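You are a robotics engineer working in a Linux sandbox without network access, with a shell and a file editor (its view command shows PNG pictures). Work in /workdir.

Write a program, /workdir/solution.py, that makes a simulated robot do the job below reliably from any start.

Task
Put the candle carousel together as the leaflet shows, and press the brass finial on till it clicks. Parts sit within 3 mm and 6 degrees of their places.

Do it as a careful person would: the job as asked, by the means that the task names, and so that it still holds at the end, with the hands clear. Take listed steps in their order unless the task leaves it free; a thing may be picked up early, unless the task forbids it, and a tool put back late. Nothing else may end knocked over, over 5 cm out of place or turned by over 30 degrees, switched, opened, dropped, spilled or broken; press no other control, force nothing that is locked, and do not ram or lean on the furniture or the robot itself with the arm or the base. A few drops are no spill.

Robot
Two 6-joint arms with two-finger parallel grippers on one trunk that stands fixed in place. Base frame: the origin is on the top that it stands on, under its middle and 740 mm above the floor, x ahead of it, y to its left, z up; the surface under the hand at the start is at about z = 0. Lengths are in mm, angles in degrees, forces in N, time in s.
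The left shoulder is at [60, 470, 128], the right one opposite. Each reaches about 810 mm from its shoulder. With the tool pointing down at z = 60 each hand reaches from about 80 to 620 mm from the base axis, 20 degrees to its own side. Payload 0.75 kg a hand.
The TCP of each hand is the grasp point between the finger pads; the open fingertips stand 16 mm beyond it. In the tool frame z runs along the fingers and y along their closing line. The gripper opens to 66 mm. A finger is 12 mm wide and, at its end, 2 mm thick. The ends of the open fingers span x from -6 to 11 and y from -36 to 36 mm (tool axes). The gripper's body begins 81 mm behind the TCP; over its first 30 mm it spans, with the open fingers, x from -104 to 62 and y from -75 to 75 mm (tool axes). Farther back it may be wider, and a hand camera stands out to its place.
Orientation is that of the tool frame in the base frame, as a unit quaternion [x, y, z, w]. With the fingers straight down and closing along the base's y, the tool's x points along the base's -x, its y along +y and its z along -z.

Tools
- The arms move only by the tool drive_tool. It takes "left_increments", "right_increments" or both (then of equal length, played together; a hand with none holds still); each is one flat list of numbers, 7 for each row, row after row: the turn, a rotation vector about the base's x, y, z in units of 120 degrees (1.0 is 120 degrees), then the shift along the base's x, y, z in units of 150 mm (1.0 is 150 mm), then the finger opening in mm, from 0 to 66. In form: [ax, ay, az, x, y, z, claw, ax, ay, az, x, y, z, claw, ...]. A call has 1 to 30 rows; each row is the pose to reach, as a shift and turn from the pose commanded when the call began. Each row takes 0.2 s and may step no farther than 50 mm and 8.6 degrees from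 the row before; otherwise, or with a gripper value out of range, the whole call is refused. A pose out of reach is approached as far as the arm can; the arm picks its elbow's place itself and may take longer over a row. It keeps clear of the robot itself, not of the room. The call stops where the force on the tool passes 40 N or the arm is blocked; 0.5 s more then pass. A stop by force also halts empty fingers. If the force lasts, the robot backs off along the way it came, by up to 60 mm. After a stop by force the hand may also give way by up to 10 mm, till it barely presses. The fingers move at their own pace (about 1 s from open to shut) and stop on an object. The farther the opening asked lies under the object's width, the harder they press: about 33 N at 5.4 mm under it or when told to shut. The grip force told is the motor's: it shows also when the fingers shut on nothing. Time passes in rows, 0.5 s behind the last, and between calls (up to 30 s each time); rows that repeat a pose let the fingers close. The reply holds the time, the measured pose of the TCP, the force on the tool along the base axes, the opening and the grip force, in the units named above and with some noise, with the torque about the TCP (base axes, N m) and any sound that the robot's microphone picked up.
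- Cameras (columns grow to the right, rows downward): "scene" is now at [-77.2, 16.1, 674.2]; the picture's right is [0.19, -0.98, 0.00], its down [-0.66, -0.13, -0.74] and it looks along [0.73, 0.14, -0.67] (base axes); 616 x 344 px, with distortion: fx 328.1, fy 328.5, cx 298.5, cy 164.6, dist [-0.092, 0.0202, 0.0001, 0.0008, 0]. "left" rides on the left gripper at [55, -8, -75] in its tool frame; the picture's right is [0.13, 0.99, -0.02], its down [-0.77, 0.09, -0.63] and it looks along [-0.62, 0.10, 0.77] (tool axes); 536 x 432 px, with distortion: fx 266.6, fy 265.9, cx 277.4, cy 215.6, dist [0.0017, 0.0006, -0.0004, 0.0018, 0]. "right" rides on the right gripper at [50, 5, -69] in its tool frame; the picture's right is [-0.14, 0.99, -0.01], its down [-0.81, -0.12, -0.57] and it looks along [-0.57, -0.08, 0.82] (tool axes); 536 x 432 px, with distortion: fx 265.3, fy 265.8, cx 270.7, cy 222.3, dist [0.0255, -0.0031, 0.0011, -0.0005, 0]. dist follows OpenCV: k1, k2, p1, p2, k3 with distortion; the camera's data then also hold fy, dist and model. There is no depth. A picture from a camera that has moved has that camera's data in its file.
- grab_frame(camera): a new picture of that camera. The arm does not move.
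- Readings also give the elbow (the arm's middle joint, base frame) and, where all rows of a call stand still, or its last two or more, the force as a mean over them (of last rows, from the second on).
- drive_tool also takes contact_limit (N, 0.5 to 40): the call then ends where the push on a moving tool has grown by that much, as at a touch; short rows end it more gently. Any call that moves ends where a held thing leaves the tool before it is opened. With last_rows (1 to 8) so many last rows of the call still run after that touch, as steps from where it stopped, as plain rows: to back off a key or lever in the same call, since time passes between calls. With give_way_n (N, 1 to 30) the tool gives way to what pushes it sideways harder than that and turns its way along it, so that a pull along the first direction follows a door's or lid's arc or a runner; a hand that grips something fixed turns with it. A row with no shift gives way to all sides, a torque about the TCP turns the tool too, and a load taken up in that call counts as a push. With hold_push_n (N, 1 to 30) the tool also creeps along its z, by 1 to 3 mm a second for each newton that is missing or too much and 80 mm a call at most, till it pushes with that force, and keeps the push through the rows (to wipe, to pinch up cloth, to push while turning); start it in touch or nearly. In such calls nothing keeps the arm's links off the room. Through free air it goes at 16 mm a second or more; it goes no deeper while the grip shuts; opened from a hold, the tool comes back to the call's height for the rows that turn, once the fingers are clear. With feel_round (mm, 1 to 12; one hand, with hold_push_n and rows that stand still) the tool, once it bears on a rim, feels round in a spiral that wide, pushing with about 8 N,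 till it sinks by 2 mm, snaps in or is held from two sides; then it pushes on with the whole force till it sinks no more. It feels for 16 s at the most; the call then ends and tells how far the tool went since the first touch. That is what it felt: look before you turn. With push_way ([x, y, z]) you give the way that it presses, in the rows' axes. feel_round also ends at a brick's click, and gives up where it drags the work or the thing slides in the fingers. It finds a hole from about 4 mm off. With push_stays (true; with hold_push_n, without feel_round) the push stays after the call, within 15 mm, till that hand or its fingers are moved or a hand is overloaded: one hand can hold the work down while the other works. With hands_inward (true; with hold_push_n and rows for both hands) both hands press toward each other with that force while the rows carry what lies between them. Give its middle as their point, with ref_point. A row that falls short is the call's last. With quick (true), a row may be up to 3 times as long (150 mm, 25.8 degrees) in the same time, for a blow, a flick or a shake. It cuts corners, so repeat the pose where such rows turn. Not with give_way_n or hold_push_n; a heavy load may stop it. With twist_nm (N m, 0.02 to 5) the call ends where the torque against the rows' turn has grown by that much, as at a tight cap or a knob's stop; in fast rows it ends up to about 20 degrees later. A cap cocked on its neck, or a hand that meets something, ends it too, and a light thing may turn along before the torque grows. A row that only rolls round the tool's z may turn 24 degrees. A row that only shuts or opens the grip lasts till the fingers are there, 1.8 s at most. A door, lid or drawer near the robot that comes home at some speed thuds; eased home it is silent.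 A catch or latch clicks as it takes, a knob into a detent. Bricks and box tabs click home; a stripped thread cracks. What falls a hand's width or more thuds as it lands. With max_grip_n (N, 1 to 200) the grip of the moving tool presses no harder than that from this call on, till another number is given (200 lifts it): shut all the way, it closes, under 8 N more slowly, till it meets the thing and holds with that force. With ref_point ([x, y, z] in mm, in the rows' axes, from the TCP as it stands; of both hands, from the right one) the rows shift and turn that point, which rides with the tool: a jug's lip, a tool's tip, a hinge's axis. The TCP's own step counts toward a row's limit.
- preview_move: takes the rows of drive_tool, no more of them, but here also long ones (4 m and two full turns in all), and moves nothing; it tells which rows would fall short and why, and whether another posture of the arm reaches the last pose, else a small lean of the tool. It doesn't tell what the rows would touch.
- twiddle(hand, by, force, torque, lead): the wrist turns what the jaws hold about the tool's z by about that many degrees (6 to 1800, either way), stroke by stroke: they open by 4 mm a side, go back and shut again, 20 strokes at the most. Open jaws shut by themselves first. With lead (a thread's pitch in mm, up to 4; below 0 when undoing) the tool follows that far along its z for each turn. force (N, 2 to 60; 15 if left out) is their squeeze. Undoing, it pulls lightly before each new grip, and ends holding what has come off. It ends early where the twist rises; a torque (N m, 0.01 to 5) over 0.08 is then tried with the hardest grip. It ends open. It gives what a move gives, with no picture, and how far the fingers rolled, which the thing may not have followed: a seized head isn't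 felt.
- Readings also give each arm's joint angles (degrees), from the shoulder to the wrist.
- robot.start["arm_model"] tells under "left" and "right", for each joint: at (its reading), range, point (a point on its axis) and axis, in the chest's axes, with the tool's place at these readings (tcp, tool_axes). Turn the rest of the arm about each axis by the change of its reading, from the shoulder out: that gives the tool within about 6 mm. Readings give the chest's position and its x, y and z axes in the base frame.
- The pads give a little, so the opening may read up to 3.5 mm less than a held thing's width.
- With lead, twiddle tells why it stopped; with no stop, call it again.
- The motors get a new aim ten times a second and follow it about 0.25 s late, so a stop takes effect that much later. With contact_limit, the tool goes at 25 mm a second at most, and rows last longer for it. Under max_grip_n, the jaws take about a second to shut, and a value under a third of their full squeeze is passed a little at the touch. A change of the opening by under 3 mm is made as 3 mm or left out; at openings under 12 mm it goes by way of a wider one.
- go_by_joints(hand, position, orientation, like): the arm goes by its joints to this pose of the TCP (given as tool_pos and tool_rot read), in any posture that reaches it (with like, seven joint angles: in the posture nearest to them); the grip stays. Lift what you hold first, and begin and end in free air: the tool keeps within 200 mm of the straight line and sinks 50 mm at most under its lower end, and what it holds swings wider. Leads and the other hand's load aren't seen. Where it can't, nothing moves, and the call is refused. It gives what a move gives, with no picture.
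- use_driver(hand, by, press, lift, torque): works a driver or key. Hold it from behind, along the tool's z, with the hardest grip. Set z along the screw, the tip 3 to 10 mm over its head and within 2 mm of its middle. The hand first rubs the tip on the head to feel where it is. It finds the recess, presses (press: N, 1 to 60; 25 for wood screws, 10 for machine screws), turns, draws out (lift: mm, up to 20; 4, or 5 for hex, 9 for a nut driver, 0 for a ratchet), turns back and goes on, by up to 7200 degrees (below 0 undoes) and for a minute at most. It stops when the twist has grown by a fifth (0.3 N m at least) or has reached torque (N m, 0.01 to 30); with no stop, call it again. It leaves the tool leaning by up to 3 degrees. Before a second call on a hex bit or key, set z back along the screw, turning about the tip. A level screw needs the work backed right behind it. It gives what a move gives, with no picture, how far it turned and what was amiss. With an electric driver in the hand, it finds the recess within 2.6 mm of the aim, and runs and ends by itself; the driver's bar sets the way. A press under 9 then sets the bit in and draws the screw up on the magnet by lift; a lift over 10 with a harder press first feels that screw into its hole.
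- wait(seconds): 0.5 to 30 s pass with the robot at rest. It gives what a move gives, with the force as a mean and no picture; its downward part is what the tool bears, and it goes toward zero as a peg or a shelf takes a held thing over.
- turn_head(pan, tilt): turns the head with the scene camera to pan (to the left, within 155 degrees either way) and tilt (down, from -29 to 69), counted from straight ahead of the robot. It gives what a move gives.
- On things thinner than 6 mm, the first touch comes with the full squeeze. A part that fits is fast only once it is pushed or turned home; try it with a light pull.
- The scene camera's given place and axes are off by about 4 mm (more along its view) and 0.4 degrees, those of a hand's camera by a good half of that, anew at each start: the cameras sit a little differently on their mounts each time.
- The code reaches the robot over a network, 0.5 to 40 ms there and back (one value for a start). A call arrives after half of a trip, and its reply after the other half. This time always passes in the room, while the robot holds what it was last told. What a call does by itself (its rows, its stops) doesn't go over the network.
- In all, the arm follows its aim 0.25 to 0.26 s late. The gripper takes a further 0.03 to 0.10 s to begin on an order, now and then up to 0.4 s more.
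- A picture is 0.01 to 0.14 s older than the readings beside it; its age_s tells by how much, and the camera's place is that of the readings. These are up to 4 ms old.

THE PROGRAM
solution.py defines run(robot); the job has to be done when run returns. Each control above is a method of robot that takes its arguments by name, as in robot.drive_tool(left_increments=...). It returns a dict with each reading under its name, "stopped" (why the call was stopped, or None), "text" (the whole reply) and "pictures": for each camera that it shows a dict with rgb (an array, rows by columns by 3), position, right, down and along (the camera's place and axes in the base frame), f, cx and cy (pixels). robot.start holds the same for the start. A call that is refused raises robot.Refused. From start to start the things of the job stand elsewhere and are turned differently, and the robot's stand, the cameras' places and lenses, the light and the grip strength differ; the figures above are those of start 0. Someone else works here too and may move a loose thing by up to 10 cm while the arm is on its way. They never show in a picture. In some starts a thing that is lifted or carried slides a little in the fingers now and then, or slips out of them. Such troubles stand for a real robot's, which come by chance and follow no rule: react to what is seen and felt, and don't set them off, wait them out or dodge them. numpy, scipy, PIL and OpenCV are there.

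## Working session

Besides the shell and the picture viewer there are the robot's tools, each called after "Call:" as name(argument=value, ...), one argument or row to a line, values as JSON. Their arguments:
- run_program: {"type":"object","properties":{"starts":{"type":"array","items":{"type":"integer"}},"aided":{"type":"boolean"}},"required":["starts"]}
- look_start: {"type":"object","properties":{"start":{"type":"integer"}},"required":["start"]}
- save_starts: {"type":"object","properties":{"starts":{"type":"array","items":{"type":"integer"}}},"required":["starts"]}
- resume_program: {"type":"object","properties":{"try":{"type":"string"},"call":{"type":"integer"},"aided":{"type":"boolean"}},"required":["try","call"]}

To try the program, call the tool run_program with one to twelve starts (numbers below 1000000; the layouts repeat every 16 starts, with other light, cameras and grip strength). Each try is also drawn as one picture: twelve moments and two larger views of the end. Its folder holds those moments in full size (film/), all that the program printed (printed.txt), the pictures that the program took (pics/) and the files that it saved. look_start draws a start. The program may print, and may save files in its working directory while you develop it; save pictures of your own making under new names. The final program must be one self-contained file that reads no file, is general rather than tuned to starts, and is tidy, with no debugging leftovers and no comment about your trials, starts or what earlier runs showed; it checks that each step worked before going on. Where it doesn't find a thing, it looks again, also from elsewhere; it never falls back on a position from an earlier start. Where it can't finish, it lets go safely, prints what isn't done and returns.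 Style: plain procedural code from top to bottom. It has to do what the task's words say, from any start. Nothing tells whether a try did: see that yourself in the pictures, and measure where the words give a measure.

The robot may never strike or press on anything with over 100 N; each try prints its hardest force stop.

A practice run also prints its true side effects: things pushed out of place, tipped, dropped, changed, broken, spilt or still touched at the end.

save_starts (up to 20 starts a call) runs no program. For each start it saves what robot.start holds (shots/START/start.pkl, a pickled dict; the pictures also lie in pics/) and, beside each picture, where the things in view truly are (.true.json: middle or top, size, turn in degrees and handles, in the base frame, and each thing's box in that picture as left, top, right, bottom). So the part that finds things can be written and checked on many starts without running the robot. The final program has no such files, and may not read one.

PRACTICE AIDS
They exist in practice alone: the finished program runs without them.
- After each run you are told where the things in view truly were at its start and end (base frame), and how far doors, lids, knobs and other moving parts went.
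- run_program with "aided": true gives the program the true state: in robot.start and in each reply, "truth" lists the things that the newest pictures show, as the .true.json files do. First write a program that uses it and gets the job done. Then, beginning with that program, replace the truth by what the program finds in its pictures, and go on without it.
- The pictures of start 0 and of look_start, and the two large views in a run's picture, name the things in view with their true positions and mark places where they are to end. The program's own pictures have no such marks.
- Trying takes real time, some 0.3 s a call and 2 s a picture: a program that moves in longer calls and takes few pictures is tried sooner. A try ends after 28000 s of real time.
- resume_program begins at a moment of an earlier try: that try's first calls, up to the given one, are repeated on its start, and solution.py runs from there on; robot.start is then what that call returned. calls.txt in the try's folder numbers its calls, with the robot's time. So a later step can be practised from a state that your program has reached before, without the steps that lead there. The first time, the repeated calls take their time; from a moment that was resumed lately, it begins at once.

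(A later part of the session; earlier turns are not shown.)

```bash
cd /workdir && cat dev/src/40_estimate.py dev/src/50_seeing.py
```

```text
# ---------------------------------------------------------------- where everything is
# One Kalman filter holds the kit's size and six errors for each thing: the parts, the table, the arms' joints,
# the cameras and the places from which the last pictures were taken. A thing's pose is given in its parent's frame.

SLOTS, KEPT_VIEWS = 52, 16
HEAD = np.array([-77.0, 0, 674])


def new_thing(world, name, parent=None, pose=np.eye(4), mm=0.0, degrees=0.0):
    first = 1 + 6 * len(world.things)
    thing = Record(name=name, slot=slice(first, first + 6), shape=world.shapes.get(name), known=False,
                   seat=None, setbacks=0, misses=0)
    world.things.append(thing)
    put(world, thing, parent, pose, mm, degrees)
    return thing


def errors(mm, degrees):
    return np.r_[np.ones(3) * mm, np.ones(3) * degrees * DEG]


def put(world, thing, parent, pose, mm=0.0, degrees=0.0):
    """Forgets what was known of a thing's pose and starts anew."""
    thing.parent, thing.pose = parent, pose
    world.spread[thing.slot] = world.spread[:, thing.slot] = 0
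    world.spread[thing.slot, thing.slot] = np.diag(errors(mm, degrees) ** 2)


def place_of(thing):
    return thing.pose if thing.parent is None else place_of(thing.parent) @ thing.pose


def middle_of(thing):
    return apply(place_of(thing), thing.shape.middle)


def posture(arm):
    return arm.reading + arm.offsets


def leverage(world, thing):
    """How each error in the filter moves a thing in the room."""
    J = np.zeros((6, len(world.spread)))
    while thing is not None:
        if thing.name in SHOULDERS:
            J[:, thing.slot] = levers(thing, posture(thing), 0 * Z)
        else:
            J[:, thing.slot] = adjoint(place_of(thing))
        thing = thing.parent
    return J


def attach(world, thing, parent):
    """Lets a thing ride with another parent from where it is."""
    T = place_of(thing)
    F = adjoint(inverse(T)) @ (leverage(world, thing) - leverage(world, parent))
    world.spread[thing.slot] = F @ world.spread
    world.spread[:, thing.slot] = world.spread @ F.T
    thing.parent, thing.pose = parent, T if parent is None else inverse(place_of(parent)) @ T


def loosen(world, thing, mm, degrees, pivot=None):
    """Allows that a thing has shifted and turned (room's axes), about its middle or the given point."""
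    A = adjoint(inverse(place_of(thing)) @ shift(middle_of(thing) if pivot is None else pivot))
    world.spread[thing.slot, thing.slot] += A * errors(mm, degrees) ** 2 @ A.T


def correct(world, change):
    """Takes the estimated errors out of the size and the poses."""
    world.size *= 1 + change[0]
    for name, form in world.shapes.items():
        if name not in FIXED_SIZE:
            for field in ("point", "offsets", "centres", "radii", "corners", "skin", "middle", "radius"):
                setattr(form, field, getattr(form, field) * (1 + change[0]))
    for thing, step in zip(world.things, twist(change[1:].reshape(-1, 6))):
        if thing.name in SHOULDERS:
            thing.offsets = thing.offsets + change[thing.slot] / DEG
            thing.pose = frames(thing, posture(thing))[-1]
        else:
            thing.pose = thing.pose @ step


def tool_reading(reply, name):
    return twist([*reply[name + "_tool_pos"], *Rotation.from_quat(reply[name + "_tool_rot"]).as_rotvec()])


def camera_reading(picture):
    axes = np.array([picture["right"], picture["down"], picture["along"]]).T
    return twist([*picture["position"], *Rotation.from_matrix(axes).as_rotvec()])


def take_readings(world, reply):
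    """Listens, and follows the arms. A hand's small error of its own fades and comes anew as the arm travels."""
    world.reply = reply  # DEV
    world.clicked |= bool(re.search("heard.*(snap|click)", reply["text"]))
    for arm in world.arms:
        joints = np.delete(reply[arm.name + "_joint angles"], 2) * arm.signs
        finer = solve(arm, tool_reading(reply, arm.name), 1 if joints[4] > 0 else -1)
        if abs(finer - joints).max() < 1:
            joints = finer
        kept, slot = np.exp(-norm(joints - arm.reading) / 60), arm.hand.slot
        arm.reading, arm.gap = joints, reply[arm.name + "_finger_gap"]
        arm.pose = frames(arm, posture(arm))[-1]
        arm.hand.pose = twist(untwist(arm.hand.pose) * kept)
        world.spread[slot] *= kept
        world.spread[:, slot] *= kept
        world.spread[slot, slot] += np.diag(errors(0.3, 0.1) ** 2) * (1 - kept ** 2)


def new_world(robot, seed):
    world = Record(robot=robot, shapes={name: make() for name, make in SHAPES.items()}, size=1.0, things=[], arms=[],
                   spread=np.zeros((1 + 6 * SLOTS,) * 2), views=[], table_edges=[], clicked=False,
                   random=np.random.default_rng(seed))
    world.spread[0, 0] = 0.045 ** 2
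    world.table = new_thing(world, "table", mm=(0, 0, 8), degrees=(0.05, 0.05, 0))
    world.head = new_thing(world, "head", None, shift(HEAD), 4, 0.4)
    reply = robot.wait(seconds=0.5)
    for name, signs in (("left", (-1, 1, 1, -1, 1, -1)), ("right", (1,) * 6)):
        foot = new_thing(world, "foot", mm=(5, 3, 2.5), degrees=(0.3, 0.3, 0))
        arm = new_thing(world, name, foot, mm=np.array([0.8, 0.35, 0.35]) * DEG, degrees=2.3)
        arm.signs, arm.reading, arm.offsets, arm.load = np.array(signs), np.zeros(6), np.zeros(6), None
        arm.lags, arm.claw = np.zeros((2, 6)), 66.0
        arm.hand = new_thing(world, "hand", arm)
        arm.lens = Record(picture=robot.grab_frame(camera=name)["pictures"][name])
        mount = inverse(tool_reading(reply, name)) @ camera_reading(arm.lens.picture)
        arm.camera = new_thing(world, "camera", arm.hand, mount, 2.5, 0.3)
        arm.fingers = new_thing(world, "fingers", arm.hand)
        world.arms.append(arm)
    world.parts = [new_thing(world, name, world.table) for name, count in STEPS for _ in range(count)]
    world.bodies = [new_thing(world, name, world.table) for name in FURNITURE] + world.parts
    take_readings(world, reply)
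    for arm in world.arms:
        arm.aim = arm.reading
    return world


def forget(world, body):
    """Marks a thing as lost; its last known place is kept as a hint for the search."""
    attach(world, body, world.table)
    body.known, body.seat = False, None


def named(world, name):
    return [body for body in world.bodies if body.name == name]


def fitted(world, *names):
    """The parts of these names, or of any, that are in their places."""
    return [part for part in world.parts if part.seat and (part.name in names or not names)]


def loose(world, name):
    return [part for part in named(world, name) if part.known and not part.seat and part.parent.name != "hand"]


def seat_pose(seat):
    return place_of(seat.carrier) @ seat.pose


def seats(world, name, table):
    """The places for a kind of part, from HOMES or RACKS, at the kit's size."""
    if name not in table:
        return []
    carrier, poses, depth = table[name]
    return [Record(carrier=body, pose=shift(pose[:3, 3] * (world.size - 1)) @ pose, depth=depth * world.size)
            for body in named(world, carrier) if body.known for pose in poses]


# ---------------------------------------------------------------- fitting shapes to the edges in pictures

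OPPONENT = np.array([[1 / 3, 1 / 3, 1 / 3], [0.8, -0.8, 0], [0.45, 0.45, -0.9]], np.float32)


def blur(image, sigma):
    return cv2.GaussianBlur(image, (0, 0), sigma)


def read_at(image, pixels, how=cv2.INTER_LINEAR):
    return cv2.remap(image, pixels.astype(np.float32), None, how)


def new_view(world, picture, arm):
    """Keeps a picture, with the place it was taken from as a thing in the filter."""
    view = world.views.pop(0) if len(world.views) == KEPT_VIEWS else new_thing(world, "view")
    world.views.append(view)
    if arm is None:
        put(world, view, world.head, shift(-HEAD) @ camera_reading(picture), 1, 0.1)
    else:
        put(world, view, arm.camera, np.eye(4), 0.1, 0.03)
    attach(world, view, world.table)
    view.picture, view.arm, view.colours = picture, arm, {}
    view.robot = carried(inverse(place_of(view)), np.vstack([arm_balls(a, posture(a), visible_hand(a.gap)) for a in world.arms]))
    return developed(view)


def developed(view):
    """Adds to a view its light and its edges."""
    rgb = np.asarray(view.picture["rgb"], np.float32) / 255
    view.light = blur(rgb ** 2.2, 0.6) @ OPPONENT.T
    tone = blur(rgb, 0.8) @ OPPONENT.T
    dx, dy = (cv2.Sobel(tone, -1, *way, scale=1 / 8) / (tone[..., :1] + 0.1) for way in ((1, 0), (0, 1)))
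    xx, yy, xy = ((a * b).sum(2) for a, b in ((dx, dx), (dy, dy), (dx, dy)))
    view.grain = {0: np.dstack([xx - yy, 2 * xy]) / (xx + yy + 0.02 ** 2)[..., None]}
    return view


def grain(view, sigma):
    """How clearly an edge passes near each pixel, with its normal as a doubled angle."""
    if sigma not in view.grain:
        view.grain[sigma] = blur(view.grain[0], sigma) * np.float32(np.hypot(1, sigma / 2))
    return view.grain[sigma]


def doubled(tangents):
    x, y = np.moveaxis(unit(tangents), -1, 0)
    return np.stack([y * y - x * x, -2 * x * y], -1)


def project(view, points):
    """Pixels of points that are given in the camera's frame."""
    lens, depth = view.picture, np.maximum(points[..., 2], 1e-3)
    k1, k2, p1, p2 = map(float, lens["dist"][:4])
    x, y = np.clip(points[..., 0] / depth, -1.8, 1.8), np.clip(points[..., 1] / depth, -1.4, 1.4)
    r = x * x + y * y
    gain = 1 + r * (k1 + k2 * r) + 2 * (p1 * y + p2 * x)
    return np.stack([lens["f"] * (x * gain + p2 * r) + lens["cx"], lens["fy"] * (y * gain + p1 * r) + lens["cy"]], -1)


def in_picture(view, pixels):
    return ((pixels > 5) & (pixels < np.array(view.picture["rgb"].shape[1::-1]) - 6)).all(-1)


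def hidden(form, eye, points, margin=0.0):
    """Which of the points a shape hides from the eye; all in the shape's frame."""
    rays, centres = points - eye, form.centres - eye
    along, reach = unit(rays) @ centres.T, form.radii + abs(margin)
    i, j = np.nonzero(((centres ** 2).sum(1) - along ** 2 < reach ** 2) & (along - reach < norm(rays, axis=1)[:, None]))
    closing = np.einsum("kpc,kc->kp", form.normals[j], rays[i])
    share = (form.offsets + margin - form.normals @ eye)[j] / np.where(abs(closing) < 1e-9, 1e-9, closing)
    through = np.where(closing < 0, share, 0).max(1, initial=0) < np.where(closing >= 0, share, 1).min(1, initial=1)
    return np.bincount(i[through], minlength=len(points)) > 0


def behind_balls(bulk, points):
    """Which of the points lie behind the balls, as seen from the origin."""
    along = np.clip(unit(points) @ bulk[:, :3].T, 15, norm(points, axis=1)[:, None])
    return (norm(along[..., None] * unit(points)[:, None] - bulk[:, :3], axis=2) < bulk[:, 3] + 0.7).any(1)


def behind_things(world, eye, points, but=()):
    """Which of the points in the room are hidden by known things."""
    lost = np.zeros(len(points), bool)
    for body in world.bodies:
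        if body.known and not any(body is other for other in but):
            back = inverse(place_of(body))
            lost |= hidden(body.shape, apply(back, eye), apply(back, points), 0.7)
    return lost


def outline(form, eye):
    """The edge samples that face the eye or form the silhouette, and which samples do the latter."""
    sight = unit(eye - form.point)
    a, b = (sight * form.first).sum(1), (sight * form.second).sum(1)
    rim = ((a > 0) != (b > 0)) & (form.kind <= CREASE)
    return np.nonzero(rim | ((np.minimum(a, b) > 0.1) & (form.kind > OUTLINE)))[0], rim


def showing(world, view, thing, most=400):
    """The thing's edge samples that should show in a view, about three pixels apart."""
    form, T, camera = thing.shape, place_of(thing), place_of(view)
    M = inverse(camera) @ T
    eye = inverse(M)[:3, 3]
    picks = outline(form, eye)[0]
    pixels = project(view, apply(M, form.point[picks]))
    lengths = norm(project(view, apply(M, form.point[picks] + form.along[picks])) - pixels, axis=1)
    steps = np.minimum(lengths / 3, 1) * in_picture(view, pixels)
    picks = picks[np.diff(np.floor(np.cumsum(steps * min(1, most / (steps.sum() + 1))) + 1e-6), prepend=0) > 0]
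    points = form.point[picks] + 0.15 * (form.first[picks] + form.second[picks])
    if thing.name == "fingers":
        return picks
    return picks[~(hidden(form, eye, points) | behind_balls(view.robot, apply(M, points))
                   | behind_things(world, camera[:3, 3], apply(T, points), [thing]))]


def imaged(view, form, M, picks):
    """Pixels and tangents of edge samples, and how the pixels follow a shift, a turn and growth of the shape."""
    points = form.point[picks]
    pixels = project(view, apply(M, points))
    D = np.stack([project(view, apply(M, points + way * 0.01)) - pixels for way in np.eye(3)], -1) * 100
    J = np.concatenate([D, np.cross(points[:, None], D), D @ points[..., None]], 2)
    return pixels, (D @ form.along[picks, :, None])[..., 0], J


def match_edges(view, form, M, picks, reach):
    """For each sample: how far off the picture's edge lies, how clear it is, and what moves the sample toward it."""
    pixels, tangents, J = imaged(view, form, M, picks)
    along = unit(tangents)
    across = along[:, ::-1] * [1, -1]
    across *= np.sign(np.einsum("ni,nij,nj->n", across, J[..., :3], form.outward[picks]) + 1e-9)[:, None]
    ticks = np.arange(-reach - 1, reach + 1.01, 0.5)
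    spots = pixels[:, None] + across[:, None] * ticks[:, None]
    profile = sum(read_at(view.light, spots + along[:, None] * k, cv2.INTER_CUBIC) for k in (-1.2, 0, 1.2))
    slope = profile[:, 2:] - profile[:, :-2]
    step = norm(slope, axis=2) * np.where((form.kind[picks, None] == HOLE) & (slope[..., 0] < 0), 0.4, 1)
    clarity = np.maximum(0, (read_at(grain(view, 0), spots[:, 2:-2]) * doubled(along)[:, None]).sum(2))
    clarity *= (step[:, 1:-1] >= step[:, :-2]) & (step[:, 1:-1] > step[:, 2:])
    best, rows = (clarity * np.exp(-0.75 * (ticks[2:-2] / reach) ** 2)).argmax(1), np.arange(len(picks))
    a, b, c = (step[rows, best + k] for k in range(3))
    off = ticks[best + 2] + 0.25 * np.clip((a - c) / np.minimum(a - 2 * b + c, -1e-6), -1, 1)
    return off, clarity[rows, best], np.c_[np.einsum("ni,nij->nj", across, J), np.ones(len(picks))]


def nudged(M, d):
    return M @ twist(d[:6]) @ np.diag([1 + d[6]] * 3 + [1])


def rough_fit(world, form, sights, root):
    """Searches the whole range of doubt for the errors that lay the shape on edges."""
    flows = []
    for sight, rows in zip(sights, root):
        picks = some(sight.picks, min(150, len(sight.picks)))
        pixels, tangents, J = imaged(sight.view, form, sight.M, picks)
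        flows.append((sight.view, pixels, doubled(tangents), J @ rows[:7]))
    flow = np.vstack([f[3].reshape(-1, root.shape[2]) for f in flows])
    power, ways = np.linalg.eigh(flow.T @ flow * 2 / len(flow))
    swing, ways = np.sqrt(power[power > 0.1]), ways[:, power > 0.1]
    if swing.max(initial=0) < 1.5:
        return []
    tries = np.vstack([0 * swing, world.random.normal(size=(int(min(4000, 150 * swing.max())), len(swing)))])
    for sigma in (s for s in (6, 6, 3, 3, 3, 1.5, 1.5, 1.5) if s <= max(1.5, swing.max() / 2)):
        errs = tries @ ways.T
        score = sum((read_at(grain(view, sigma), pixels + (J @ errs.T).transpose(2, 0, 1)) * normals).sum((1, 2))
                    for view, pixels, normals, J in flows) * 2 / len(flow) - 0.004 * (errs ** 2).sum(1)
        best = tries[np.argsort(-score)[:20]]
        scatter = world.random.normal(size=(400, len(swing))) * np.minimum(0.5, 0.5 * sigma / swing)
        tries = np.vstack([best, np.repeat(best, 20, 0) + scatter])
    return [ways @ best[0]]


def fine_fit(form, sights, root, z):
    """Draws the shape onto the nearest edges, from the given errors on."""
    for reach in (4, 3, 2, 2):
        found = [match_edges(s.view, form, nudged(s.M, rows @ z), s.picks, reach) for s, rows in zip(sights, root)]
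        J = np.vstack([f[2] @ rows for f, rows in zip(found, root)])
        wanted, clarity = np.hstack([f[0] for f in found]) + J @ z, np.hstack([f[1] for f in found])
        for _ in range(4):
            weight = 2 * clarity / (1 + ((wanted - J @ z) * 4 / reach) ** 2)
            firmness = J.T @ (J * weight[:, None]) + np.eye(len(z))
            z = np.linalg.solve(firmness, J.T @ (weight * wanted))
    hits = clarity * (abs(wanted - J @ z) < 0.9)
    return Record(quality=hits.mean(), count=len(hits), errors=z, firmness=firmness)


def fit(world, thing, views):
    """Lays a thing's shape on the edges in the views. Tells how well it fits; changes nothing."""
    form, T = thing.shape, place_of(thing)
    sights = [Record(view=view, picks=showing(world, view, thing), M=inverse(place_of(view)) @ T) for view in views]
    sights = [sight for sight in sights if len(sight.picks) >= 8]
    if not sights:
        return Record(quality=0.0, count=0)
    H = np.zeros((len(sights), 8, len(world.spread)))
    H[:, :6] = [adjoint(inverse(T)) @ (leverage(world, thing) - leverage(world, sight.view)) for sight in sights]
    H[:, 6, 0] = thing.name not in FIXED_SIZE
    H = H.reshape(-1, len(world.spread))
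    misfit = [*errors(0.8, 0.3), 0.02, 0.3] if thing.name in FURNITURE[1:] else [*errors(0.12, 0.1), 0.003, 0.2]
    S = H @ world.spread @ H.T + np.diag(np.tile(misfit, len(sights)) ** 2)
    root = np.linalg.cholesky(S)
    parts = root.reshape(len(sights), 8, -1)
    starts = [np.zeros(len(S))] + rough_fit(world, form, sights, parts)
    best = max((fine_fit(form, sights, parts, z) for z in starts), key=lambda f: f.quality - 0.002 * f.errors @ f.errors)
    best.gain = np.linalg.solve(root, H @ world.spread).T
    return best


def adopt(world, match):
    """Takes a fit into the filter."""
    world.spread -= match.gain @ (np.eye(len(match.errors)) - inverse(match.firmness)) @ match.gain.T
    world.spread = (world.spread + world.spread.T) / 2
    correct(world, match.gain @ match.errors)
```

```bash
cd /workdir && cat dev/src/60_search.py dev/src/75_motion.py
```

```text
# ---------------------------------------------------------------- searching pictures for things

# For each colour: log(red / green), log(green / blue) and log(brightness), then how far each of them varies.
PALETTE = np.array([(-0.5, 0.29, 4.7, 0.22, 0.2, 0.5), (0.65, 0.6, 5.3, 0.2, 0.28, 0.4), (0.95, 0.13, 4.95, 0.35, 0.25, 0.5),
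                    (0.27, 0.18, 4.45, 0.15, 0.16, 0.4), (0.04, 0.1, 5.45, 0.1, 0.12, 0.45),
                    (0.3, 0.8, 4.7, 0.16, 0.27, 0.6), (0.24, 0.4, 5.15, 0.13, 0.17, 0.5), (0, 0, 5, 0.2, 0.2, 0.6)],
                   np.float32)
CLARITY = {"pillar": 0.52, "tree": 0.54, "finial": 0.57, "candle": 0.66, **dict.fromkeys(FURNITURE, 0.45)}  # else 0.72
BENCH = np.array([[150, -640], [820, 640]])
ASPECTS = unit([d for d in product(range(-2, 3), repeat=3) if max(map(abs, d)) == 2] + np.array([0.03, 0.02, 0.01]))


def likeness(view, colour):
    """How well each pixel matches a colour."""
    if colour not in view.colours:
        red, green, blue = np.log(blur(np.asarray(view.picture["rgb"], np.float32), 1) + 8).transpose(2, 0, 1)
        tint = np.dstack([red - green, green - blue, np.maximum(red, green)])
        view.colours[colour] = np.exp(-0.5 * (((tint - PALETTE[colour, :3]) / PALETTE[colour, 3:]) ** 2).sum(2))
    return view.colours[colour]


def aspects(form):
    """For each side from which a shape may be seen: some edge samples and some points of its surface."""
    if form.aspects is None:
        edges, spots, skin = [], [], some(np.arange(len(form.skin)), 150)
        for eye in form.middle + ASPECTS * (250 + 2 * form.radius):
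            picks, rim = outline(form, eye)
            weight = np.cumsum(norm(form.along[picks], axis=1) * (1 + rim[picks]))
            picks = picks[np.searchsorted(weight, np.linspace(0, weight[-1], 100, endpoint=False))]
            lifted = form.point[picks] + 0.15 * (form.first[picks] + form.second[picks])
            edges.append(some(picks[~hidden(form, eye, lifted)], 40))
            spots.append(some(skin[~hidden(form, eye, form.skin[skin], -0.3)], 16))
        form.aspects = np.array(edges), np.array(spots)
    return form.aspects


def find_table_edges(world, view):
    """The table's far edge and its two ends, as frames whose x axis points off the table."""
    M, middle = inverse(place_of(view)) @ place_of(world.table), middle_of(named(world, "base")[0]) * [1, 1, 0]
    for side, span in ((0, (-520, 520)), (90, (-150, 300)), (-90, (-300, 150))):
        lines = (shift(middle) @ turn(Z, side + np.arange(-8, 8, 0.4))[:, None]
                 @ shift(np.outer(np.arange(*((380, 800) if side else (150, 450)), 3), X))).reshape(-1, 4, 4)
        score = 0
        for x in (-8, 8):
            pixels = project(view, apply(M @ lines, X * x + np.outer(np.linspace(*span, 50), Y)))
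            score += (read_at(grain(view, 1.5), pixels) * doubled(np.gradient(pixels, axis=1))).sum((1, 2))
        world.table_edges.append(lines[score.argmax()])


def room_on_table(world, points):
    """How far points are from the table's edges."""
    return np.min([points[..., 0] - BENCH[0, 0]] + [-apply(inverse(edge), points)[..., 0] for edge in world.table_edges], 0)


def clear_of(view, bulk):
    """A mask of the pixels that the balls leave uncovered."""
    mask, bulk = np.ones(view.picture["rgb"].shape[:2], np.float32), bulk[bulk[:, 2] > bulk[:, 3] + 8]
    for pixel, radius in zip(project(view, bulk[:, :3]).round(), view.picture["f"] * bulk[:, 3] / bulk[:, 2]):
        cv2.circle(mask, (int(pixel[0]), int(pixel[1])), int(radius + 0.7), 0, -1)
    return mask


def unexplained(world, view):
    """What is left of a view without the robot, the known parts and the known edges."""
    back = inverse(place_of(view))
    free = clear_of(view, np.vstack([view.robot] + [carried(back @ place_of(part), np.insert(part.shape.skin, 3, 1.7, 1))
                                                    for part in world.parts if part.known]))
    novel = cv2.erode(free, np.ones((3, 3)))
    for body in world.bodies:
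        if body.known and body.name in FURNITURE:
            pixels, tangents, _ = imaged(view, body.shape, back @ place_of(body), showing(world, view, body, 2000))
            ends = (pixels[:, None] + unit(tangents)[:, None] * [[-2], [2]]) * 16
            cv2.polylines(novel, list(ends.round().astype(np.int32)), False, 0.2, 3, cv2.LINE_8, 4)
    for edge in world.table_edges:
        band = apply(back @ place_of(world.table) @ edge @ shift(np.outer(range(-700, 700, 50), Y)),
                     np.array([(-14, 0, 0), (14, 0, 0), (14, 50, 0), (-14, 50, 0)]))
        for piece in band[band[..., 2].min(1) > 40]:
            cv2.fillConvexPoly(novel, project(view, piece).round().astype(np.int32), 0)
    return Record(view=view, back=back, open=clear_of(view, view.robot), free=free, grain={0: grain(view, 0) * novel[..., None]})


def resemblance(form, poses, leftovers, sigma):
    """How much the views look as if the shape stood at each of the poses."""
    edges, spots = aspects(form)
    total, weights = np.zeros(len(poses)), np.zeros(len(poses))
    for left in leftovers:
        M = left.back @ poses
        middles = apply(M, form.middle)
        seen = np.nonzero(in_picture(left.view, project(left.view, middles)))[0]
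        if len(seen):
            M, middles = M[seen], middles[seen]
            side = (np.einsum("ni,nij->nj", middles, M[:, :3, :3]) @ ASPECTS.T).argmin(1)
            pixels, onward, inside = (project(left.view, apply(M, points).astype(np.float32)) for points in (
                form.point[edges][side], (form.point + form.along)[edges][side], form.skin[spots][side]))
            edged = (read_at(grain(left, sigma), pixels) * doubled(onward - pixels)).sum(2)
            edged = np.tanh(2 * edged).reshape(len(seen), 8, -1).mean(2)
            painted = sum(read_at(likeness(left.view, colour), inside) * (form.paint[spots][side] == colour)
                          for colour in set(form.paint))
            painted = (painted * read_at(left.free, inside)).mean(1)
            weight = np.minimum(1, form.radius * 12 / norm(middles, axis=1))
            total[seen] += weight * (edged.mean(1) - 0.3 * edged.std(1) + 0.1) * (painted + 0.05)
            weights[seen] += weight * read_at(left.open, inside).mean(1) ** 2
    return total / (weights + 0.5)


def hollowness(form, poses, leftovers):
    """How much darker the views are inside the shape's upper holes than round them, for each of the poses."""
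    rims, total = (form.kind == HOLE) & (form.first[:, 2] > 0), 0
    for left in leftovers:
        inner, outer = (project(left.view, apply(left.back @ poses, form.point[rims] + form.outward[rims] * mm)) for mm in (-2, 2))
        inside, around = (read_at(left.view.light, pixels)[..., 0] + 0.004 for pixels in (inner, outer))
        total += (np.tanh(3 * (around - inside) / (around + inside)) * read_at(left.open, inner)).mean(1)
    return total / len(leftovers)


def relief(world):
    """The height of the trays and the base over the table, on a 4 mm grid."""
    heights = np.zeros(np.ptp(BENCH, axis=0)[::-1] // 4 + 1, np.float32)
    for body in world.bodies:
        if body.known and body.name in ("base", "pillar tray", "vane tray"):
            points = apply(inverse(place_of(world.table)) @ place_of(body), body.shape.skin)
            cells = (np.clip(points[:, :2], *BENCH) - BENCH[0]) // 4
            np.maximum.at(heights, tuple(cells.T[::-1].astype(int)), points[:, 2])
    return heights


def guesses(world, name, leftovers):
    """Poses worth a closer look: in the part's seats, and at rest wherever there is something of its colour."""
    form, random, table = world.shapes[name], world.random, place_of(world.table)
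    turns = RESTS[name] @ shift(-form.skin[form.paint == form.paint.min()].mean(0))
    lying = random.integers(len(turns), size=(300, 300))
    spots, heights = random.uniform(*BENCH, (300, 300, 2)), relief(world) * (name not in FURNITURE)
    levels = read_at(heights, (spots - BENCH[0]) / 4) - apply(turns, form.corners)[..., 2].min(1)[lying]
    total, weights = 0, 0.5
    for left in leftovers:
        pixels = project(left.view, apply(left.back @ table, np.dstack([spots, levels])).astype(np.float32))
        busy = 0.05 + blur(norm(left.grain[0], axis=2), 4) if name not in FURNITURE else 1
        total += read_at(blur(likeness(left.view, form.paint.min()) * left.free, 2) * busy, pixels)
        weights += read_at(left.free, pixels)
    odds = (total / weights).astype(float).ravel() ** 3 + 1e-12
    odds *= spots[..., 1].ravel() * {"vane tray": 1, "pillar tray": -1}.get(name, 0) >= 0
    odds *= room_on_table(world, np.dstack([spots, levels])).ravel() > 0
    picks = random.choice(len(odds), 8000, p=odds / odds.sum())
    yaws = random.uniform(-1, 1, len(picks)) * (45 if name in FURNITURE else 180)
    leans = random.normal(size=(len(picks), 6)) * errors(0, 30) * random.random((len(picks), 1)) ** 2
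    poses = (shift(np.insert(spots.reshape(-1, 2)[picks], 2, 0, 1)) @ turn(Z, yaws)
             @ twist(leans * (name not in FURNITURE)) @ turns[lying.ravel()[picks]])
    points = apply(poses, np.vstack([some(form.corners, 60), some(form.skin, 20)]))
    poses[:, 2, 3] += (read_at(heights, (points[..., :2] - BENCH[0]) / 4 - 0.5) - points[..., 2]).max(1)
    seated = [place_of(seat.carrier) @ seat.pose @ turn(Z, range(0, 360, 6))
              for seat in seats(world, name, RACKS) + seats(world, name, HOMES)]
    return np.vstack([table @ poses, *seated])


def best_guesses(world, name, views, count):
    """The most promising poses for a kind of thing, each improved by trial and error, the best first."""
    form = world.shapes[name]
    leftovers = [unexplained(world, view) for view in views]
    poses = guesses(world, name, leftovers)
    scores, middles, kept = resemblance(form, poses, leftovers, 3), apply(poses, form.middle), []
    for _ in range(count):
        kept.append(scores.argmax())
        scores[norm(middles - middles[kept[-1]], axis=1) < form.radius / 2] *= 0.85
        scores[kept[-1]] = -1
    poses = poses[kept] @ shift(form.middle)
    free = np.array([2, 2, 0, 0, 0, 0.7] if name in FURNITURE else [0.8, 0.8, 0.4, 1.2, 1.2, 1.5])
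    for sigma, step in ((3, 12), (3, 8), (3, 6), (3, 4), (1.5, 4), (1.5, 2), (1.5, 2), (1.5, 1), (0, 1), (0, 0.5)):
        moves = world.random.normal(size=(30, count, 6)) * free * errors(step, step) * np.linspace(0, 1.3, 30)[:, None, None]
        tries = shift(poses[:, :3, 3]) @ twist(moves) @ shift(-poses[:, :3, 3]) @ poses
        scores = resemblance(form, tries.reshape(-1, 4, 4) @ shift(-form.middle), leftovers, sigma).reshape(30, count)
        poses, scores = tries[scores.argmax(0), np.arange(count)], scores.max(0)
    order = np.argsort(-scores)
    return poses[order] @ shift(-form.middle), scores[order]


def overlaps(world, thing):
    """Whether a part would sit inside something else."""
    points = apply(place_of(thing), some(thing.shape.skin, 60))
    depths = [outside(other.shape, apply(inverse(place_of(other)), points)) + (3 if other.name in FURNITURE else -3)
              for other in world.bodies if other.known and other is not thing
              and norm(middle_of(other) - middle_of(thing)) < other.shape.radius + thing.shape.radius]
    return thing.name not in FURNITURE and any(np.mean(depth < 0) > 0.25 for depth in depths)


def best_views(world, thing, views):
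    return sorted(views, key=lambda view: -len(showing(world, view, thing)))[:4]


def try_at(world, thing, pose, views):
    """Fits a thing of unknown place near a pose, in the views that show most of it."""
    put(world, thing, world.table, inverse(place_of(world.table)) @ pose)
    loosen(world, thing, *(((12, 12, 0), (0, 0, 2)) if thing.name in FURNITURE else (3, 6)))
    if overlaps(world, thing):
        return Record(quality=0.0, count=0)
    return fit(world, thing, best_views(world, thing, views))


def turned_over(form):
    """Most parts look much the same this way up."""
    return shift(Z * 2 * np.median(form.skin[:, 2])) @ turn(X, 180)


def lookalikes(thing, pose, rank):
    """A guessed pose, and those that it is easily mistaken for."""
    if thing.name == "base":
        return pose @ turn(Z, range(0, 90, 5 if rank < 2 else 90))
    return [pose, pose @ turned_over(thing.shape)] if pose[2, 2] < 0.7 or thing.name == "vane" else [pose]


def find(world, name, views, least):
    """Searches the views for the things of that name whose places aren't known; they must fit to that share of what is usual."""
    missing = [body for body in named(world, name) if not body.known]
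    if missing:
        poses, scores = best_guesses(world, name, views, 16 + 3 * len(missing))
        finds = []
        for rank in np.nonzero(scores > max(0.11, scores[0] / 2))[0]:
            for pose in lookalikes(missing[0], poses[rank], rank):
                match = try_at(world, missing[0], pose, views)
                merit = match.quality * match.count / (match.count + 10) / CLARITY.get(name, 0.72)
                finds.append(Record(pose=pose, quality=match.quality, merit=merit + min(scores[rank], 0.3) / 2 - 0.1))
        for found in sorted(finds, key=lambda found: -found.merit - 0.04 * found.pose[2, 2]):
            if missing and found.merit > least:
                match = try_at(world, missing[0], found.pose, views)
                if match.quality > 0.9 * found.quality:
                    note("find", name, middle_of(missing[0]).round(), found.pose[2, 2], match.quality, match.count, found.merit)  # DEV
                    adopt(world, match)
                    if not overlaps(world, missing[0]):
                        missing.pop(0).known = True
    return not missing


# ---------------------------------------------------------------- moving the arms
# Friction gives each joint some play: it follows its aim only once that leads by enough. Both the middle and the
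# width of the play grow with the weight that the joint bears. Figures are in degrees and N m, one for each joint.

WEIGHTS = ((1, (20, 0, 200), 7.8), (2, (0, 0, 150), 7.4), (5, (-9, 0, -111), 8.3))  # link, where on it, N
SAG = np.array([0, 0.147, 0.11, 0.7, 0.2, 0])
PLAY, PLAY_BY_WEIGHT = np.array([0.15, 0.3, 0.5, 0.25, 0.25, 0.22]), np.array([0, 0.1, 0, 0, 0, 0])
DROOP = np.array([0, 0.32, 0, 0, 0, 0])
SCATTER = np.array([0.07, 0.11, 0.15, 0.15, 0.16, 0.14])
STIFFNESS = np.array([2.5, 6, 6.5, 1.2, 3.7, 0.2])


def lag(arm, joints, sides):
    """How far the joints stand from their aims after moving up (side 1) or down (-1), or in the middle of their play (0)."""
    chain = frames(arm, joints)
    torques = sum(-weight / 1000 * levers(arm, joints, apply(chain[..., j, :, :], np.array(at)))[..., 2, :] * (np.arange(6) <= j)
                  for j, at, weight in WEIGHTS)
    learnt = arm.lags[0] * (1 - sides) / 2 + arm.lags[1] * (1 + sides) / 2
    return DROOP + SAG * torques - sides * (PLAY + PLAY_BY_WEIGHT * abs(torques)) + learnt


def aim_for(arm, joints, sides):
    return joints - arm.offsets - lag(arm, joints, sides)


def command(world, control, aims, **arguments):
    """Calls the robot, and keeps track of the arms' aims and of their loads."""
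    reply = control(**arguments)
    take_readings(world, reply)
    halted = (reply["stopped"] or "commanded pose is now" in reply["text"]
              or any(abs(arm.reading - aim).max() > 25 for arm, aim in aims))
    for arm, aim in aims:
        arm.aim = arm.reading if halted else aim
    for arm in world.arms:
        if arm.load and arm.gap < arm.held_gap / 3:
            lost, arm.load = arm.load, None
            forget(world, lost)
            raise Trouble(f"the {lost.name} slipped out of the fingers")
    if halted:
        raise Trouble(f"a move stopped short: {reply['stopped']}")


def swing(world, arm, joints):
    """A quick move through open space, with all joints turning evenly; in rows where the robot's own way is refused."""
    aim = aim_for(arm, joints, np.sign(joints - posture(arm)))
    tool = frames(arm, aim)[-1]
    try:
        command(world, world.robot.go_by_joints, [(arm, aim)], hand=arm.name, position=tool[:3, 3].tolist(),
                orientation=Rotation.from_matrix(tool[:3, :3]).as_quat().tolist(), like=np.insert(aim * arm.signs, 2, 0).tolist())
    except world.robot.Refused:
        note("REFUSED swing", posture(arm).round(), joints.round())  # DEV
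        drive(world, arm, np.linspace(arm.aim, aim, int(abs(aim - arm.aim).max() / 3) + 2)[1:])
    note("swing", arm.name, joints.round(), "err", posture(arm) - joints)  # DEV


def play(world, tracks):
    """One call with a row for each aim, for one arm or for both."""
    options = {}
    for arm, aims in tracks:
        start, tools = frames(arm, arm.aim)[-1], frames(arm, aims)[:, -1]
        turns = Rotation.from_matrix(tools[:, :3, :3] @ start[:3, :3].T).as_rotvec(degrees=True)
        rows = np.c_[turns / 120, (tools[:, :3, 3] - start[:3, 3]) / 150, np.full(len(aims), arm.claw)]
        options[arm.name + "_increments"] = rows.round(7).ravel().tolist()
    command(world, world.robot.drive_tool, [(arm, aims[-1]) for arm, aims in tracks], **options)


def drive(world, arm, aims):
    """Plays any number of aims; long steps are cut up."""
    tools = frames(arm, [arm.aim, *aims])[:, -1]
    strides = [max(norm(d[:3]) / 45, norm(d[3:]) / DEG / 8) for d in map(untwist, inverse(tools[:-1]) @ tools[1:])]
    aims = np.vstack([np.linspace(a, b, int(stride) + 2)[1:] for a, b, stride in zip([arm.aim, *aims], aims, strides)])
    for batch in np.array_split(aims, (len(aims) + 29) // 30):
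        play(world, [(arm, batch)])


def set_claw(world, arm, opening):
    arm.claw = float(min(opening, 66))
    drive(world, arm, [arm.aim] * 2)


def follow(world, arm, path, freely=True):
    """Leads the joints along postures; those that are to stay rest in the middle of their play. Free moves teach the lags."""
    start = posture(arm)
    path = np.vstack([start, path])
    sides = np.sign(np.diff(path, axis=0)) * (np.ptp(path, axis=0) > 0.02)
    aims = aim_for(arm, path[1:], sides)
    drive(world, arm, [aim_for(arm, start, 0.7 * sides[0]), *aims, aims[-1]])
    note("motion", arm.name, start, path[-1], posture(arm), sides[-1], arm.reading - arm.aim, len(path), freely)  # DEV
    if freely:
        stuck = (posture(arm) - start) * sides[-1] < 0.03
        surprise = np.clip(posture(arm) - path[-1] - 0.1 * stuck * sides[-1], -0.5, 0.5)
        arm.lags = np.clip(arm.lags + 0.25 * surprise * (sides[-1] == [[-1], [1]]), -0.8, 0.8)


def glide(world, arm, goal, pace=8, freely=True):
    """Moves the tool straight to a pose, by so many millimetres a row."""
    tool = place_of(arm.hand)
    way = untwist(inverse(tool) @ goal)
    rows = int(max(norm(way[:3]), norm(way[3:]) * 150) / pace) + 1
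    path = joints_for(arm, tool @ twist(np.linspace(0 * way, way, rows + 1)[1:]), bend_of(posture(arm)))
    if leeway(path).min() < -5 or abs(np.diff([posture(arm), *path], axis=0)).max() > 30:
        raise Trouble(f"a pose is out of the {arm.name} arm's reach")
    follow(world, arm, path, freely)
    note("glide", arm.name, (goal[:3, 3] - tool[:3, 3]).round(), "err", place_of(arm.hand)[:3, 3] - goal[:3, 3], "F", world.reply[arm.name + "_contact_force"])  # DEV


def line_up(world, arm, goal, tip, within):
    """Brings a point that rides with the tool closely to its place, each time with the few joints that serve best."""
    weights = 1 / errors((within, within, 1.5), 1.0)
    for count in range(14):
        tool = place_of(arm.hand)
        miss = np.r_[apply(goal, tip) - apply(tool, tip), untwist(goal @ inverse(tool))[3:]] * weights
        if max(norm(miss[:2]), abs(miss[2]), norm(miss[3:])) < 1:
            break
        J = weights[:, None] * levers(arm, posture(arm), apply(tool, tip)) * DEG
        choices = np.array(list(product((0, 1), repeat=6))[1:])
        steps = np.linalg.pinv(J * choices[:, None]) @ miss
        costs = ((steps @ J.T - miss) ** 2).sum(1) + 0.3 * choices @ ((J * SCATTER) ** 2).sum(0)
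        follow(world, arm, posture(arm) + steps[costs.argmin()])
    note("line_up", count, miss[:3] / weights[:3])  # DEV


def press(world, arm, point, force):
    """Leans on what is under the point with about that force, by giving each joint its share of it."""
    torques = force @ levers(arm, posture(arm), point)[:3] / 1000
    follow(world, arm, posture(arm) + np.outer((0.5, 1), torques / STIFFNESS), freely=False)


def back_out(world, arm):
    """Leaves a tight spot on a straight way."""
    room = surroundings(world)
    if clearance(room, arm, posture(arm)[None], bulk_of(arm))[0] < ROOMY - 8:
        room.company = [posture(partner(world, arm))]
        way = way_out(room, arm, posture(arm), bulk_of(arm))
        if np.isfinite(way.joints).all():
            glide(world, arm, tool_at(arm, way.joints))


def travel(world, arm, joints, floor=0):
    """Goes to a posture in the open, round whatever is in the way."""
    if abs(joints - posture(arm)).max() > 0.5:
        back_out(world, arm)
        room = surroundings(world, floor=floor)
        room.company = [posture(partner(world, arm))]
        for stop in route(room, arm, posture(arm), joints, bulk_of(arm)):
            swing(world, arm, stop)


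def open_hand(world, arm, opening=66):
    """Sets the fingers of an empty hand, where they have room for it."""
    if not arm.load and arm.claw != opening:
        back_out(world, arm)
        set_claw(world, arm, opening)


def park(world, arm):
    travel(world, arm, solve(arm, shift(SHOULDERS[arm.name] + [270, 0, 160]) @ pointing(0, 20)))
    open_hand(world, arm)
```

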